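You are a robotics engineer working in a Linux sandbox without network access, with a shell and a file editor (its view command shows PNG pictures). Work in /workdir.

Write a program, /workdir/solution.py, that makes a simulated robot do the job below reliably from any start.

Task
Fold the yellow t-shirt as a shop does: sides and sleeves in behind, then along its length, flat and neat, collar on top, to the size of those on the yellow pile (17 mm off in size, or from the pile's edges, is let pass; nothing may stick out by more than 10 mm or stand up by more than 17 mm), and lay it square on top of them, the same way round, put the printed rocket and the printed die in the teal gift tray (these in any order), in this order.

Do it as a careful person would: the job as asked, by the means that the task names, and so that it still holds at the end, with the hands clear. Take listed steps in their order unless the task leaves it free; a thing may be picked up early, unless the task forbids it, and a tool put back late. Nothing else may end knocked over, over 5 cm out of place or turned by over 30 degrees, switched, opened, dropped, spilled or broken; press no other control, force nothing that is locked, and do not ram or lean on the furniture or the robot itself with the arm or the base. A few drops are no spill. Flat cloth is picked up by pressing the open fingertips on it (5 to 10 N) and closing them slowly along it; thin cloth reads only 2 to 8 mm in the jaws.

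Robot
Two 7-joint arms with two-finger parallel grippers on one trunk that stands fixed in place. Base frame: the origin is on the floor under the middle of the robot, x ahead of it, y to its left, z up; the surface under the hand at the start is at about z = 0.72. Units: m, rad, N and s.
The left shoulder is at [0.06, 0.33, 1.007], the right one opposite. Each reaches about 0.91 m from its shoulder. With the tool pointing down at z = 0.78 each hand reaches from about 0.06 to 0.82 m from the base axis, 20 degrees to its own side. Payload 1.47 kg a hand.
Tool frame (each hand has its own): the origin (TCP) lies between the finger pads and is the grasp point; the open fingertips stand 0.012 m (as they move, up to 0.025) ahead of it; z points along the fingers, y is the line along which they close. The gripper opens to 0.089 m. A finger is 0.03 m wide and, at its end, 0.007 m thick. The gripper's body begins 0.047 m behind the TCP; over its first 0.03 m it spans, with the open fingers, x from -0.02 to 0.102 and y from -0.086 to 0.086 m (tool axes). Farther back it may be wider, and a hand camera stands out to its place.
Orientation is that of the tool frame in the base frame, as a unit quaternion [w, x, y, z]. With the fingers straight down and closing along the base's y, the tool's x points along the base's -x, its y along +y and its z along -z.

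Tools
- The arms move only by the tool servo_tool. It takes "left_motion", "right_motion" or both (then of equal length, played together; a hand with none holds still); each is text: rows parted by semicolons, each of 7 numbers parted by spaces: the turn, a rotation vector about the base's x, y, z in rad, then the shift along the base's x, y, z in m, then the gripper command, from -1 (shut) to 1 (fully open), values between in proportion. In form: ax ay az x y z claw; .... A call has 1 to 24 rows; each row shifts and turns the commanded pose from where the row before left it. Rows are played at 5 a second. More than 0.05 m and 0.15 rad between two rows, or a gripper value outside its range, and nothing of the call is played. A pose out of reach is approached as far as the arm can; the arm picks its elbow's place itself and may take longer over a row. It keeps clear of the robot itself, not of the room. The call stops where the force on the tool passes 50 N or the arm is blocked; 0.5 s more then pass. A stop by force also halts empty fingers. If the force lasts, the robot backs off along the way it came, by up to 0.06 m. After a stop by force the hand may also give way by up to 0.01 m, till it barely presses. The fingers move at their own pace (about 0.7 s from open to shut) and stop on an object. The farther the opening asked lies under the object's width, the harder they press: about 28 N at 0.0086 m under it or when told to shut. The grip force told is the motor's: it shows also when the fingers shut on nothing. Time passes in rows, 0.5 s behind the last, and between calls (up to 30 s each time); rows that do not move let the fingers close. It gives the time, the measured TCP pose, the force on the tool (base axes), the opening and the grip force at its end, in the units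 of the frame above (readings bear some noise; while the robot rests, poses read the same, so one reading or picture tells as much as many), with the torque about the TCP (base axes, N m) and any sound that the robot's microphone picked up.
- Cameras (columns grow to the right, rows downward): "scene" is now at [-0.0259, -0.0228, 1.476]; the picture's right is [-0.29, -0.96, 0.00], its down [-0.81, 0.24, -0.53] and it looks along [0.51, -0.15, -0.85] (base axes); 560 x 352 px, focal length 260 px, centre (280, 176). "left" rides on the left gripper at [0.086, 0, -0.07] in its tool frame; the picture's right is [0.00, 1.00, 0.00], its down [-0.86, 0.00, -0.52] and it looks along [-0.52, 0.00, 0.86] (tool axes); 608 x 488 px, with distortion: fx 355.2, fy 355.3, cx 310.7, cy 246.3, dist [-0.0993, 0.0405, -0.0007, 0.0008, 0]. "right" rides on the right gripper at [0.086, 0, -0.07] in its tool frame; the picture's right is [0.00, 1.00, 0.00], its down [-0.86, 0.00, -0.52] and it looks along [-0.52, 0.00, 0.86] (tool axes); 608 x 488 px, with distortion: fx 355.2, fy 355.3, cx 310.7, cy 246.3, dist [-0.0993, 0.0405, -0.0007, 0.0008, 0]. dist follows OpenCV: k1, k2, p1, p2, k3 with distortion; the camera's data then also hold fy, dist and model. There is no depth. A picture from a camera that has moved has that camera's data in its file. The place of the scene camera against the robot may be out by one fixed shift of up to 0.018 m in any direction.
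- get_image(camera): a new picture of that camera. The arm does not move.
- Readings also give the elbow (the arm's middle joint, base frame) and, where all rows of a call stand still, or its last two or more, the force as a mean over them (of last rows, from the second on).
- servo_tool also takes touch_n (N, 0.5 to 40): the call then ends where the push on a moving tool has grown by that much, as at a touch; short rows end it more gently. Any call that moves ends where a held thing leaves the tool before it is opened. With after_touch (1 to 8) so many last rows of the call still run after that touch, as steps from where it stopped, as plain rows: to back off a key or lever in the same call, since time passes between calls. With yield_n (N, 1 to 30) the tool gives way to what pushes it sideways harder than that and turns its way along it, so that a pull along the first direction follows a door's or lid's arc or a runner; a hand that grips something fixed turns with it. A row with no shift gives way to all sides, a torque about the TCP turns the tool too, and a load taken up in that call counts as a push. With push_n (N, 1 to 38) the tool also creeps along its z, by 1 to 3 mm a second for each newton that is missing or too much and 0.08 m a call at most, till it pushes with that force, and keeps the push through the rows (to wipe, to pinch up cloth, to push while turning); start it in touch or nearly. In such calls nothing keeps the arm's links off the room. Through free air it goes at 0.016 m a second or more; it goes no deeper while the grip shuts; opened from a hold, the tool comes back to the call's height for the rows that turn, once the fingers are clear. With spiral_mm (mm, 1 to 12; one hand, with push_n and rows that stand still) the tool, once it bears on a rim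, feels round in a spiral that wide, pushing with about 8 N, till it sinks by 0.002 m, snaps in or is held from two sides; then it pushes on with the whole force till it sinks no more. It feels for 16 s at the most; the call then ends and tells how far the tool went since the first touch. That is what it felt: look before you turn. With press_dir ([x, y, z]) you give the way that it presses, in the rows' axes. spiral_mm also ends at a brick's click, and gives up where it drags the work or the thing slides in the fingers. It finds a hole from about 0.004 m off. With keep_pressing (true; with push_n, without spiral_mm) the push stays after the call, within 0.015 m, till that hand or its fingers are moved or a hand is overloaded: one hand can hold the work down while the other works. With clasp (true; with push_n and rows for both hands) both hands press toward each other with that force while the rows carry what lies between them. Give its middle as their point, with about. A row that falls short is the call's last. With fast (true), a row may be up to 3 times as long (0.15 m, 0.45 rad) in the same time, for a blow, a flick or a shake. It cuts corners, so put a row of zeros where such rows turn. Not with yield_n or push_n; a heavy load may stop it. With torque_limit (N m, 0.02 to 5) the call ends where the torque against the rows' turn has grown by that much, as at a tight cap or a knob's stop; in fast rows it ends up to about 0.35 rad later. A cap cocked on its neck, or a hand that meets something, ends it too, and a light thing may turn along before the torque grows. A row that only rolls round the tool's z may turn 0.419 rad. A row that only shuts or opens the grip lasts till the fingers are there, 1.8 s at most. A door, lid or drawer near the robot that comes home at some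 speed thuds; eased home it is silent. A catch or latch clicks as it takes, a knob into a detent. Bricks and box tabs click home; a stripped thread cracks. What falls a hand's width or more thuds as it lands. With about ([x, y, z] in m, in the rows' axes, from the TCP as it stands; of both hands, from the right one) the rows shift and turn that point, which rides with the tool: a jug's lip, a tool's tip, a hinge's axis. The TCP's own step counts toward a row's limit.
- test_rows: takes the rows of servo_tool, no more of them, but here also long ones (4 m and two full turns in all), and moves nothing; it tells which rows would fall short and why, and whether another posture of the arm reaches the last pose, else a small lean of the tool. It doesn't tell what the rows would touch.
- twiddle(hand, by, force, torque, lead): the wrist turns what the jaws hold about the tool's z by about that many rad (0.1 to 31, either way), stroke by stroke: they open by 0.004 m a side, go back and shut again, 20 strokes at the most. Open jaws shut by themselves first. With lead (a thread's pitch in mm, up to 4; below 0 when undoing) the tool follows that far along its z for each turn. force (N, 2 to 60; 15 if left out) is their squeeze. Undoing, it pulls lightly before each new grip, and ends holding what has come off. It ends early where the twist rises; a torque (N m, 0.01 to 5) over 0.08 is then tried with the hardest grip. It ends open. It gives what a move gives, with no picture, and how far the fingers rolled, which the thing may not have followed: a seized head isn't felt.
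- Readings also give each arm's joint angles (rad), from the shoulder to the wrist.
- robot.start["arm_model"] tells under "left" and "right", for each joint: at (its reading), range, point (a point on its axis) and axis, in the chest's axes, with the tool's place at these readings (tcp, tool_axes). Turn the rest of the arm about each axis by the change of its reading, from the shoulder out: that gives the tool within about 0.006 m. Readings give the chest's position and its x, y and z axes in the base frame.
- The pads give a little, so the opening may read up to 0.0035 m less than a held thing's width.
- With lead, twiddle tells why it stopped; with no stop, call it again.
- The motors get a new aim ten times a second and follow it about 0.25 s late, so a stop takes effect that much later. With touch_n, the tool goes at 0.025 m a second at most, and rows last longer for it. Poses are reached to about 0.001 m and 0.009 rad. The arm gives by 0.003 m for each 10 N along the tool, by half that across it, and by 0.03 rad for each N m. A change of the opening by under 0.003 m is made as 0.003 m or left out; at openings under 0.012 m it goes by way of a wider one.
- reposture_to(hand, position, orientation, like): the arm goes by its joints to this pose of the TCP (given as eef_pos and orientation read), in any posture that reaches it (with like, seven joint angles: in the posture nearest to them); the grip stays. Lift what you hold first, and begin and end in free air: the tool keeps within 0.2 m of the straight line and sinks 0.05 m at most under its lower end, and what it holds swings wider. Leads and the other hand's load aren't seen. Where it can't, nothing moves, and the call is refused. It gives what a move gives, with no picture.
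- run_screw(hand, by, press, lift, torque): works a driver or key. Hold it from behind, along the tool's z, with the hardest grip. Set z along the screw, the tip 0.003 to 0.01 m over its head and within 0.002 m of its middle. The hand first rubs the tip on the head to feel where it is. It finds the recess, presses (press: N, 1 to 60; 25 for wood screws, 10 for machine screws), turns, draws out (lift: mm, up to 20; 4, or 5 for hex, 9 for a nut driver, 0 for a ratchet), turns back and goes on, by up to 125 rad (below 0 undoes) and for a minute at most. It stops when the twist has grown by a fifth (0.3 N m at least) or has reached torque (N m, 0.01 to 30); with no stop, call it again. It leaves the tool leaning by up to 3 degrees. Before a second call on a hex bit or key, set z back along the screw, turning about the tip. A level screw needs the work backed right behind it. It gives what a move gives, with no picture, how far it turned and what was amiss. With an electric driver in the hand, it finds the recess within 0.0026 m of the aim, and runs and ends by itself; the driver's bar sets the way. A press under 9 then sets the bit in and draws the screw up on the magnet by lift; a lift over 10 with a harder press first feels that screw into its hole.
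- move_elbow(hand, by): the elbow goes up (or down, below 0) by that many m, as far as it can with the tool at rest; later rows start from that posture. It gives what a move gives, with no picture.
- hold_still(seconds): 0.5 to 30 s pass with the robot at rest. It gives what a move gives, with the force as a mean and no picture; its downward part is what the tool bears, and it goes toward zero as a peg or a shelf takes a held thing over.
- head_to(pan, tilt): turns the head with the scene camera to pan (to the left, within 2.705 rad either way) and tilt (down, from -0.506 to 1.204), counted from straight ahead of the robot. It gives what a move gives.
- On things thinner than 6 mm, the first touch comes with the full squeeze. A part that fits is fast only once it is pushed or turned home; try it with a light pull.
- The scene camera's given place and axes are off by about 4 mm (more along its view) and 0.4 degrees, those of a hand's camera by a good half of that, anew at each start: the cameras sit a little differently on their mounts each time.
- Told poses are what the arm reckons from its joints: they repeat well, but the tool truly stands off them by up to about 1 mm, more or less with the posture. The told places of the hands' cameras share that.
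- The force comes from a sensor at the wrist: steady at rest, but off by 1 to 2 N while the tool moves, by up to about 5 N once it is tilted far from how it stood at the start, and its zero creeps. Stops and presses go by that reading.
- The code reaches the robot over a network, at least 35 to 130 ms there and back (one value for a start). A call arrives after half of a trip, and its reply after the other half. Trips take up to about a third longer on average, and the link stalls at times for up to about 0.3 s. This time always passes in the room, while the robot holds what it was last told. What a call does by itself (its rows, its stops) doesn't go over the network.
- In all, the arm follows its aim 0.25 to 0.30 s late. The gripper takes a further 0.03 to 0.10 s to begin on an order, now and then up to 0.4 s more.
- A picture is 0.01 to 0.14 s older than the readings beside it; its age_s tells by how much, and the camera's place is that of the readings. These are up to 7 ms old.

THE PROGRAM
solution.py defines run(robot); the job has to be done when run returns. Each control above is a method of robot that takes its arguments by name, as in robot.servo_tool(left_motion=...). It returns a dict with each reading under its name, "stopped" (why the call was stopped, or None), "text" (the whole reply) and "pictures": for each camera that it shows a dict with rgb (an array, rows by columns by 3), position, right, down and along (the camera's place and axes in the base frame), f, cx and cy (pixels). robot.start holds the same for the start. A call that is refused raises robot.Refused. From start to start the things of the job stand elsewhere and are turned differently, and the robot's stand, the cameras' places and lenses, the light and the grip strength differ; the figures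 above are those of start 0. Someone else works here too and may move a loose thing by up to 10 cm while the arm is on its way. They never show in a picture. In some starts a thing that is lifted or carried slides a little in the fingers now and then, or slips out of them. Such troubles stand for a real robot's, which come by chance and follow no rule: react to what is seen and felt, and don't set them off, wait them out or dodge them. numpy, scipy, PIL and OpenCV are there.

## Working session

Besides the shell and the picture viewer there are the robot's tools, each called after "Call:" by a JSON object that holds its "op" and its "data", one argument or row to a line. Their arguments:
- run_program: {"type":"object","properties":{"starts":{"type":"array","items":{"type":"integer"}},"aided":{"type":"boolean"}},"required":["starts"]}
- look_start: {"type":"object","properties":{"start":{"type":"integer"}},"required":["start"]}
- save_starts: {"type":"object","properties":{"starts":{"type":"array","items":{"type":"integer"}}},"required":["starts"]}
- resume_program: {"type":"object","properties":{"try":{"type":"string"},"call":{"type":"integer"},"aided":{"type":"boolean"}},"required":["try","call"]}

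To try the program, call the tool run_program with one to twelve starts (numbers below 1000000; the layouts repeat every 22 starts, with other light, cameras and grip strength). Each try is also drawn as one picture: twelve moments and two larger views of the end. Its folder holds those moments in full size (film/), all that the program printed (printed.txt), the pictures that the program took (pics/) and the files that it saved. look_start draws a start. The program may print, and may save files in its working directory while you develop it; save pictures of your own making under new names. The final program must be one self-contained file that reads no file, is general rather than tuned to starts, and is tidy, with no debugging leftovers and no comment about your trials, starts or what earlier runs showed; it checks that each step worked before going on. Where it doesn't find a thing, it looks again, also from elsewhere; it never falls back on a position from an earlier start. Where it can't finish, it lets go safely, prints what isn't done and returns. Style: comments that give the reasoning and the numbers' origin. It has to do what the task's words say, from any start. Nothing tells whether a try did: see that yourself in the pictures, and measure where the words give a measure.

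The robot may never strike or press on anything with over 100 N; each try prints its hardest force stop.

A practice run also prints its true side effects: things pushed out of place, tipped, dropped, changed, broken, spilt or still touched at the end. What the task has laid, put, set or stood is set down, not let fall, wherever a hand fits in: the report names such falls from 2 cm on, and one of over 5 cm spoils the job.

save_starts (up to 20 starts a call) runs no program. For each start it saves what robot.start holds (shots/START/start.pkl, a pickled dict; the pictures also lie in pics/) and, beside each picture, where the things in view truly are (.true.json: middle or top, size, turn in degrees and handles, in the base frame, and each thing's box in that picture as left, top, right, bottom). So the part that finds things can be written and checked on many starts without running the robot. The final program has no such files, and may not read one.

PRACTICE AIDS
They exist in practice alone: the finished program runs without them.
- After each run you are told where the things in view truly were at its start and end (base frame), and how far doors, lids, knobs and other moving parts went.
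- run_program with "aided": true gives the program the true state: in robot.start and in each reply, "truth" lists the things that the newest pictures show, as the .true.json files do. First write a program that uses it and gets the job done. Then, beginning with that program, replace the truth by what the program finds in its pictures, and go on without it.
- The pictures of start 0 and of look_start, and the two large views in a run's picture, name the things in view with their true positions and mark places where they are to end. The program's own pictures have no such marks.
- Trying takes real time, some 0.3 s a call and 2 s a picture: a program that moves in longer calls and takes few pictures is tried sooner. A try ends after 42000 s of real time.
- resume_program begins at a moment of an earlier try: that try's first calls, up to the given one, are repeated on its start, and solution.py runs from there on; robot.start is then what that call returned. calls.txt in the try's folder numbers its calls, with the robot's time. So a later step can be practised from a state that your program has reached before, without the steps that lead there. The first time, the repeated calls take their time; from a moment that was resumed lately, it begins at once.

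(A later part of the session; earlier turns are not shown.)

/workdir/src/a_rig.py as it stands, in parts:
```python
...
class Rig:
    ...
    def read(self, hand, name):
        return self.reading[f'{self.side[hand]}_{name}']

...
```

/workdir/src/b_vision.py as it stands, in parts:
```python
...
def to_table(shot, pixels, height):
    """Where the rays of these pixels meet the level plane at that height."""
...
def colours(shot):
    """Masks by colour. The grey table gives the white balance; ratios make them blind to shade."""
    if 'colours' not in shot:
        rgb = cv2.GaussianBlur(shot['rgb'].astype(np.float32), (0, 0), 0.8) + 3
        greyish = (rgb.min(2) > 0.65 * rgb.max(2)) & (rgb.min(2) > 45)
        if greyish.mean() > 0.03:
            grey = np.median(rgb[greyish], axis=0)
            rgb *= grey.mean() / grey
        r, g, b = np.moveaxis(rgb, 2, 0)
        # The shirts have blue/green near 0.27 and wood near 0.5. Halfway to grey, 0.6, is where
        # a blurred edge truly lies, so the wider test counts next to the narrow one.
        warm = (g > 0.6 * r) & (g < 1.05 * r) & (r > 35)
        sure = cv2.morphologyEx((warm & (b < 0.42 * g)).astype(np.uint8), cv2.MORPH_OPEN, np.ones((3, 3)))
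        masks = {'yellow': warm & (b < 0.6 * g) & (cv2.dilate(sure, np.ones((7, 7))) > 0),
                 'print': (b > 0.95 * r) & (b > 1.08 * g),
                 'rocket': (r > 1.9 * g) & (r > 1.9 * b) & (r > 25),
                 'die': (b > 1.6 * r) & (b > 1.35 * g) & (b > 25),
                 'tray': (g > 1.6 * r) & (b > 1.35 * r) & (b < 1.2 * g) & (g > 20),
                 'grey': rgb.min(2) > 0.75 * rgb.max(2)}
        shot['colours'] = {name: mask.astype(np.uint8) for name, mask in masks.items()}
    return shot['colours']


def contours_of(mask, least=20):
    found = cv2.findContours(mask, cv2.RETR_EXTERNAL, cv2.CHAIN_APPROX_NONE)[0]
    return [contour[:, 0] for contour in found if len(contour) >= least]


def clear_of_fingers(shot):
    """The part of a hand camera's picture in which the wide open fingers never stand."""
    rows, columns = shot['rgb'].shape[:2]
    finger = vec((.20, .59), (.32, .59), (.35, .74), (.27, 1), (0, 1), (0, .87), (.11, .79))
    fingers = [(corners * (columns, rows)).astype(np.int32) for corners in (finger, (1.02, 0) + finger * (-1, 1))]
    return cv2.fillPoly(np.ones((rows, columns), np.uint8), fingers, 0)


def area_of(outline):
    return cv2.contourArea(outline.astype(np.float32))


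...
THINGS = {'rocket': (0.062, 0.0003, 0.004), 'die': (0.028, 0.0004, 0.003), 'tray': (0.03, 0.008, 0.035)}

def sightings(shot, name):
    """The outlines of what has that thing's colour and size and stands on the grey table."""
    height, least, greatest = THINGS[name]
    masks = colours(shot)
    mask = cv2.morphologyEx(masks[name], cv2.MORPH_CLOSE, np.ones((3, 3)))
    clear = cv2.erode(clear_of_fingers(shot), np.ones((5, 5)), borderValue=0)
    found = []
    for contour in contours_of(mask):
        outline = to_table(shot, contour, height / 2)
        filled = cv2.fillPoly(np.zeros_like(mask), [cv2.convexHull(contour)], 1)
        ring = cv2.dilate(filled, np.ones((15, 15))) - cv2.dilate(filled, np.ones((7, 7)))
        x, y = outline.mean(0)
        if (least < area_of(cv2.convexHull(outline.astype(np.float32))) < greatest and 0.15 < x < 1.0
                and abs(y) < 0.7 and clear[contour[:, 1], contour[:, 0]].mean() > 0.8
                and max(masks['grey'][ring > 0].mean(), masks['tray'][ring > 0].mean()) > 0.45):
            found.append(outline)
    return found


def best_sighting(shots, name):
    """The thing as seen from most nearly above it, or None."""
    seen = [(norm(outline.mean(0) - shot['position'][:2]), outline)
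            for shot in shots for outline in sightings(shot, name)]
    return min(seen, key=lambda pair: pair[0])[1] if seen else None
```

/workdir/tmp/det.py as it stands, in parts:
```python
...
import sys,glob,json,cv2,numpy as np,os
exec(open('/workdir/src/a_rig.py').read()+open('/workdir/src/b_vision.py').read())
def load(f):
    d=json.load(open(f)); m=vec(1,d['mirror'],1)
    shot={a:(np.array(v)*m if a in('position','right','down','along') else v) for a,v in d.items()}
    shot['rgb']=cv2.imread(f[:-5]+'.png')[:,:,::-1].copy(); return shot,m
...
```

View /workdir/tmp/a.png

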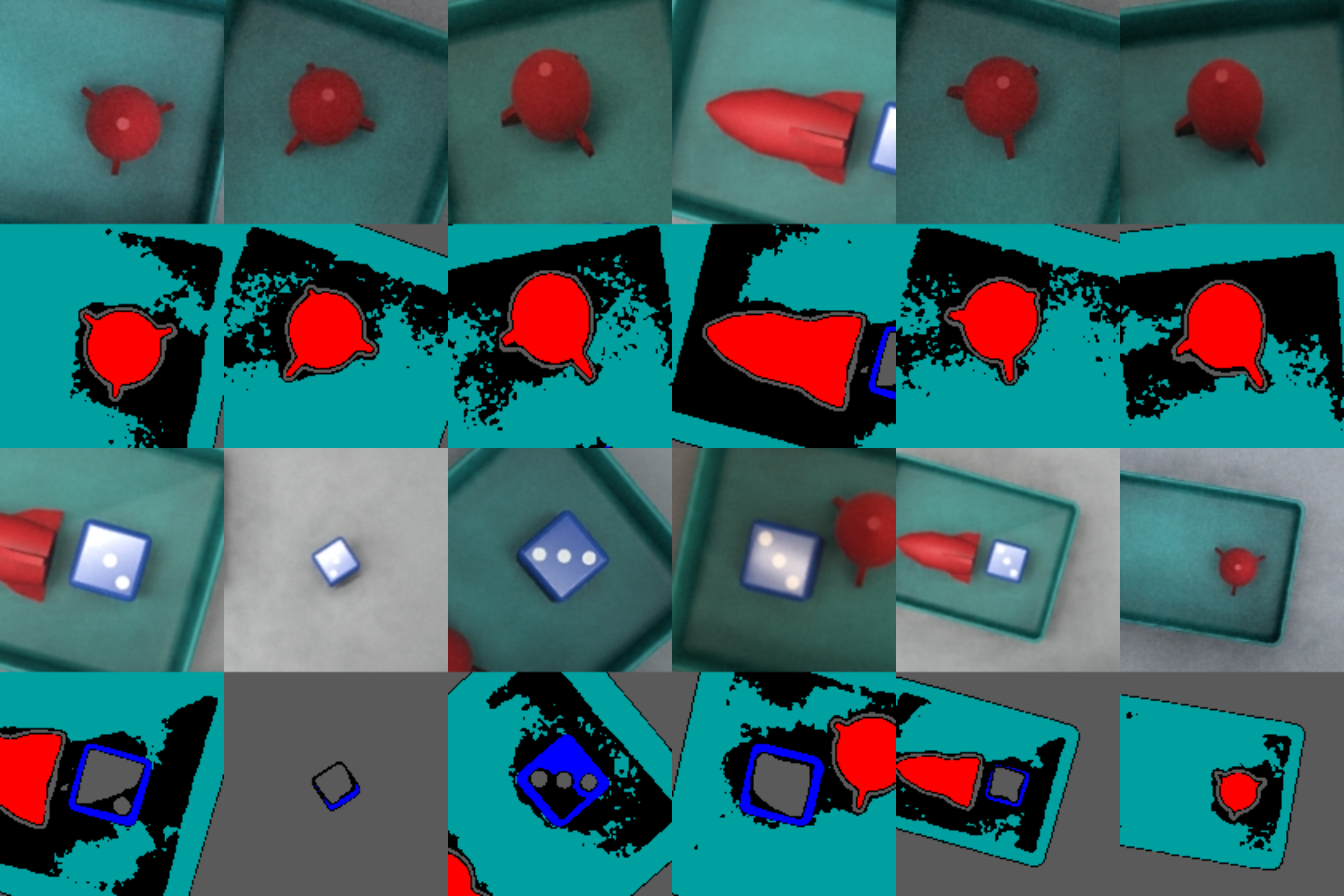

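```bash
cd /workdir && python3 - <<'E'
p='src/b_vision.py'; s=open(p).read()
s=s.replace("""                 'die': (b > 1.6 * r) & (b > 1.35 * g) & (b > 25),
                 'tray': (g > 1.6 * r) & (b > 1.35 * r) & (b < 1.2 * g) & (g > 20),
""","""                 'die': (b > 1.28 * r) & (b > 1.2 * g) & (b > 25),
                 'tray': (g > 1.3 * r) & (b > 1.2 * r) & (b < 1.2 * g) & (g > 20),
""")
old=s[s.index("def sightings"):s.index("def best_sighting")]
new='''def sightings(shot, name):
    """The outlines of what has that thing's colour and size and stands on the table or in the tray."""
    height, least, greatest = THINGS[name]
    masks = colours(shot)
    mask = cv2.morphologyEx(masks[name], cv2.MORPH_CLOSE, np.ones((3, 3)))
    clear = cv2.erode(clear_of_fingers(shot), np.ones((5, 5)), borderValue=0)
    found = []
    for contour in contours_of(mask):
        hull = cv2.fillPoly(np.zeros_like(mask), [cv2.convexHull(contour)], 1)
        rim = contours_of(hull, 1)[0]
        ring = cv2.dilate(hull, np.ones((15, 15))) > cv2.dilate(hull, np.ones((7, 7)))
        # Glare can leave only the die's edges blue; like the tray, it is as large as its hull.
        outline = to_table(shot, contour if name == 'rocket' else rim, height / 2)
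        x, y = outline.mean(0)
        if (least < area_of(to_table(shot, rim, height / 2)) < greatest and 0.15 < x < 1.0 and abs(y) < 0.7
                and clear[rim[:, 1], rim[:, 0]].mean() > 0.8 and (masks['grey'] | masks['tray'])[ring].mean() > 0.55):
            found.append(outline)
    return found


'''
s=s.replace(old,new); open(p,'w').write(s)
E
time python3 tmp/det.py
```

```text
{'rocket': [356, 0, 0], 'die': [350, 5, 0], 'tray': [152, 0, 0]} {'rocket': (136, array([0.0048, 0.0078, 0.009 ])), 'die': (122, array([0.0017, 0.0039, 0.0058])), 'tray': (130, array([0.0028, 0.0054, 0.0071]))}
die miss 017_start54/p37_fill_tray-find.json
die miss 017_start54/p41_fill_tray-find.json
die miss 017_start54/p45_fill_tray-find.json
die miss 017_start54/p49_fill_tray-find.json
die miss 017_start54/p53_fill_tray-find.json
real	1m6.481s
user	1m4.833s
sys	0m2.431s
```

```bash
cd /workdir && cat > tmp/det2.py <<'E'
import sys; sys.path.insert(0,'tmp')
from det import *
tiles=[]
for k in sys.argv[1:]:
    shot,m=load(glob.glob('runs/'+k+'*.json')[0])
    M=colours(shot); ov=np.zeros_like(shot['rgb']); 
    for name,col in (('grey',(90,90,90)),('tray',(0,160,160)),('rocket',(255,0,0)),('die',(0,0,255))): ov[M[name]>0]=col
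    tiles.append(np.hstack([shot['rgb'],ov])[:,:,::-1])
cv2.imwrite('tmp/a.png',np.vstack(tiles))
E
python3 tmp/det2.py 017_start54/p37
```

```text
(no output)
```

View /workdir/tmp/a.png

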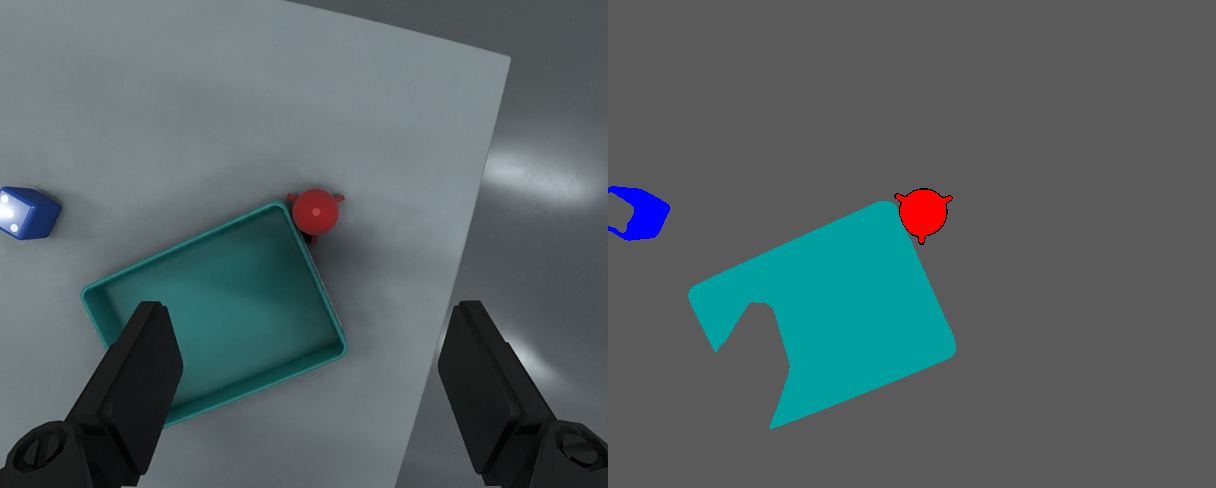

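```bash
cd /workdir && python3 - <<'E'
import glob,re,numpy as np
rows=[]
for d in sorted(glob.glob('runs/017_start*')):
    L=open(d+'/log.txt').read().split('\n')
    for k,l in enumerate(L):
        m=re.search(r'(\w+)\.pinch n=7',l)
        if not m: continue
        kk=max(j for j in range(k) if '.pinch n=3' in L[j])
        for j in (1,2):
            a=re.match(r'\s+([io]) \[(.*?)\] F=\[(.*?)\] o=([\d.]+)',L[kk+j]); b=re.match(r'\s+([io]) \[(.*?)\] F=\[(.*?)\] o=([\d.]+)',L[k+j])
            if not a or not b: break
            q=np.array(a.group(2).split(),float); q2=np.array(b.group(2).split(),float)
            rows.append((m.group(1),round(float(a.group(4))*1000/4)*4,q[2]*1e3,eval(a.group(3))[2],q2[2]*1e3,eval(b.group(3))[2]))
import collections
g=collections.defaultdict(list)
for r in rows: g[r[:2]].append(r[2:])
for k in sorted(g): print(k,len(g[k]),np.round(np.mean(g[k],0),1))
E
grep -A2 "slide_pile n=2" runs/017_start56/log.txt | head -8
```

```text
('fold_in_length', 40) 10 [4.7 7.6 4.7 5.7]
('fold_in_length', 48) 1 [4.  8.8 3.  4.8]
('fold_in_length', 52) 4 [3.8 7.2 5.2 5.6]
('fold_in_length', 56) 8 [3.4 6.2 5.2 5. ]
('fold_in_length', 60) 4 [2.8 6.2 5.  5.2]
('fold_in_length', 68) 1 [1.  6.3 5.  5.8]
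('fold_second_side', 32) 4 [2.  6.1 2.2 5.8]
('fold_second_side', 36) 20 [1.9 6.2 2.5 6.1]
('swing_round', 44) 12 [5.2 6.3 4.4 5.9]
('take_fold_line', 40) 24 [2.4 7.5 3.2 6.9]
('take_open_end', 48) 24 [4.  4.9 8.1 6.9]
('take_open_end', 56) 10 [2.2 4.9 7.9 7.2]
('take_open_end', 64) 5 [0.  5.  7.4 7.3]
157.0 5109 shirt_onto_pile.onto_pile.slide_pile n=2
      o [ 0.609 -0.652  0.055 -3.308 -0.147  0.022] F=[-0.2, 0.6, 0.6] o=0.0889 q=-0.5 0.9 0.0 1.2 -0.1 1.2 -0.3 T=[-0.1, -0.03, 0.01]
160.9 5122 shirt_onto_pile.onto_pile.slide_pile n=2
      o [ 0.609 -0.651 -0.005 -3.308 -0.147  0.022] F=[0.3, 1.0, 0.2] o=0.0889 q=-0.5 1.0 0.0 1.2 -0.1 1.1 -0.3 T=[-0.15, 0.05, 0.01]
162.9 5135 shirt_onto_pile.onto_pile.slide_pile n=7
--
172.6 5175 shirt_onto_pile.onto_pile.slide_pile n=2
      o [ 0.435 -0.751  0.053 -1.664  0.004  0.082] F=[0.1, 0.2, -0.3] o=0.0889 q=-0.7 0.6 -0.2 1.8 0.2 0.9 -2.5 T=[-0.02, 0.02, 0.0]
```

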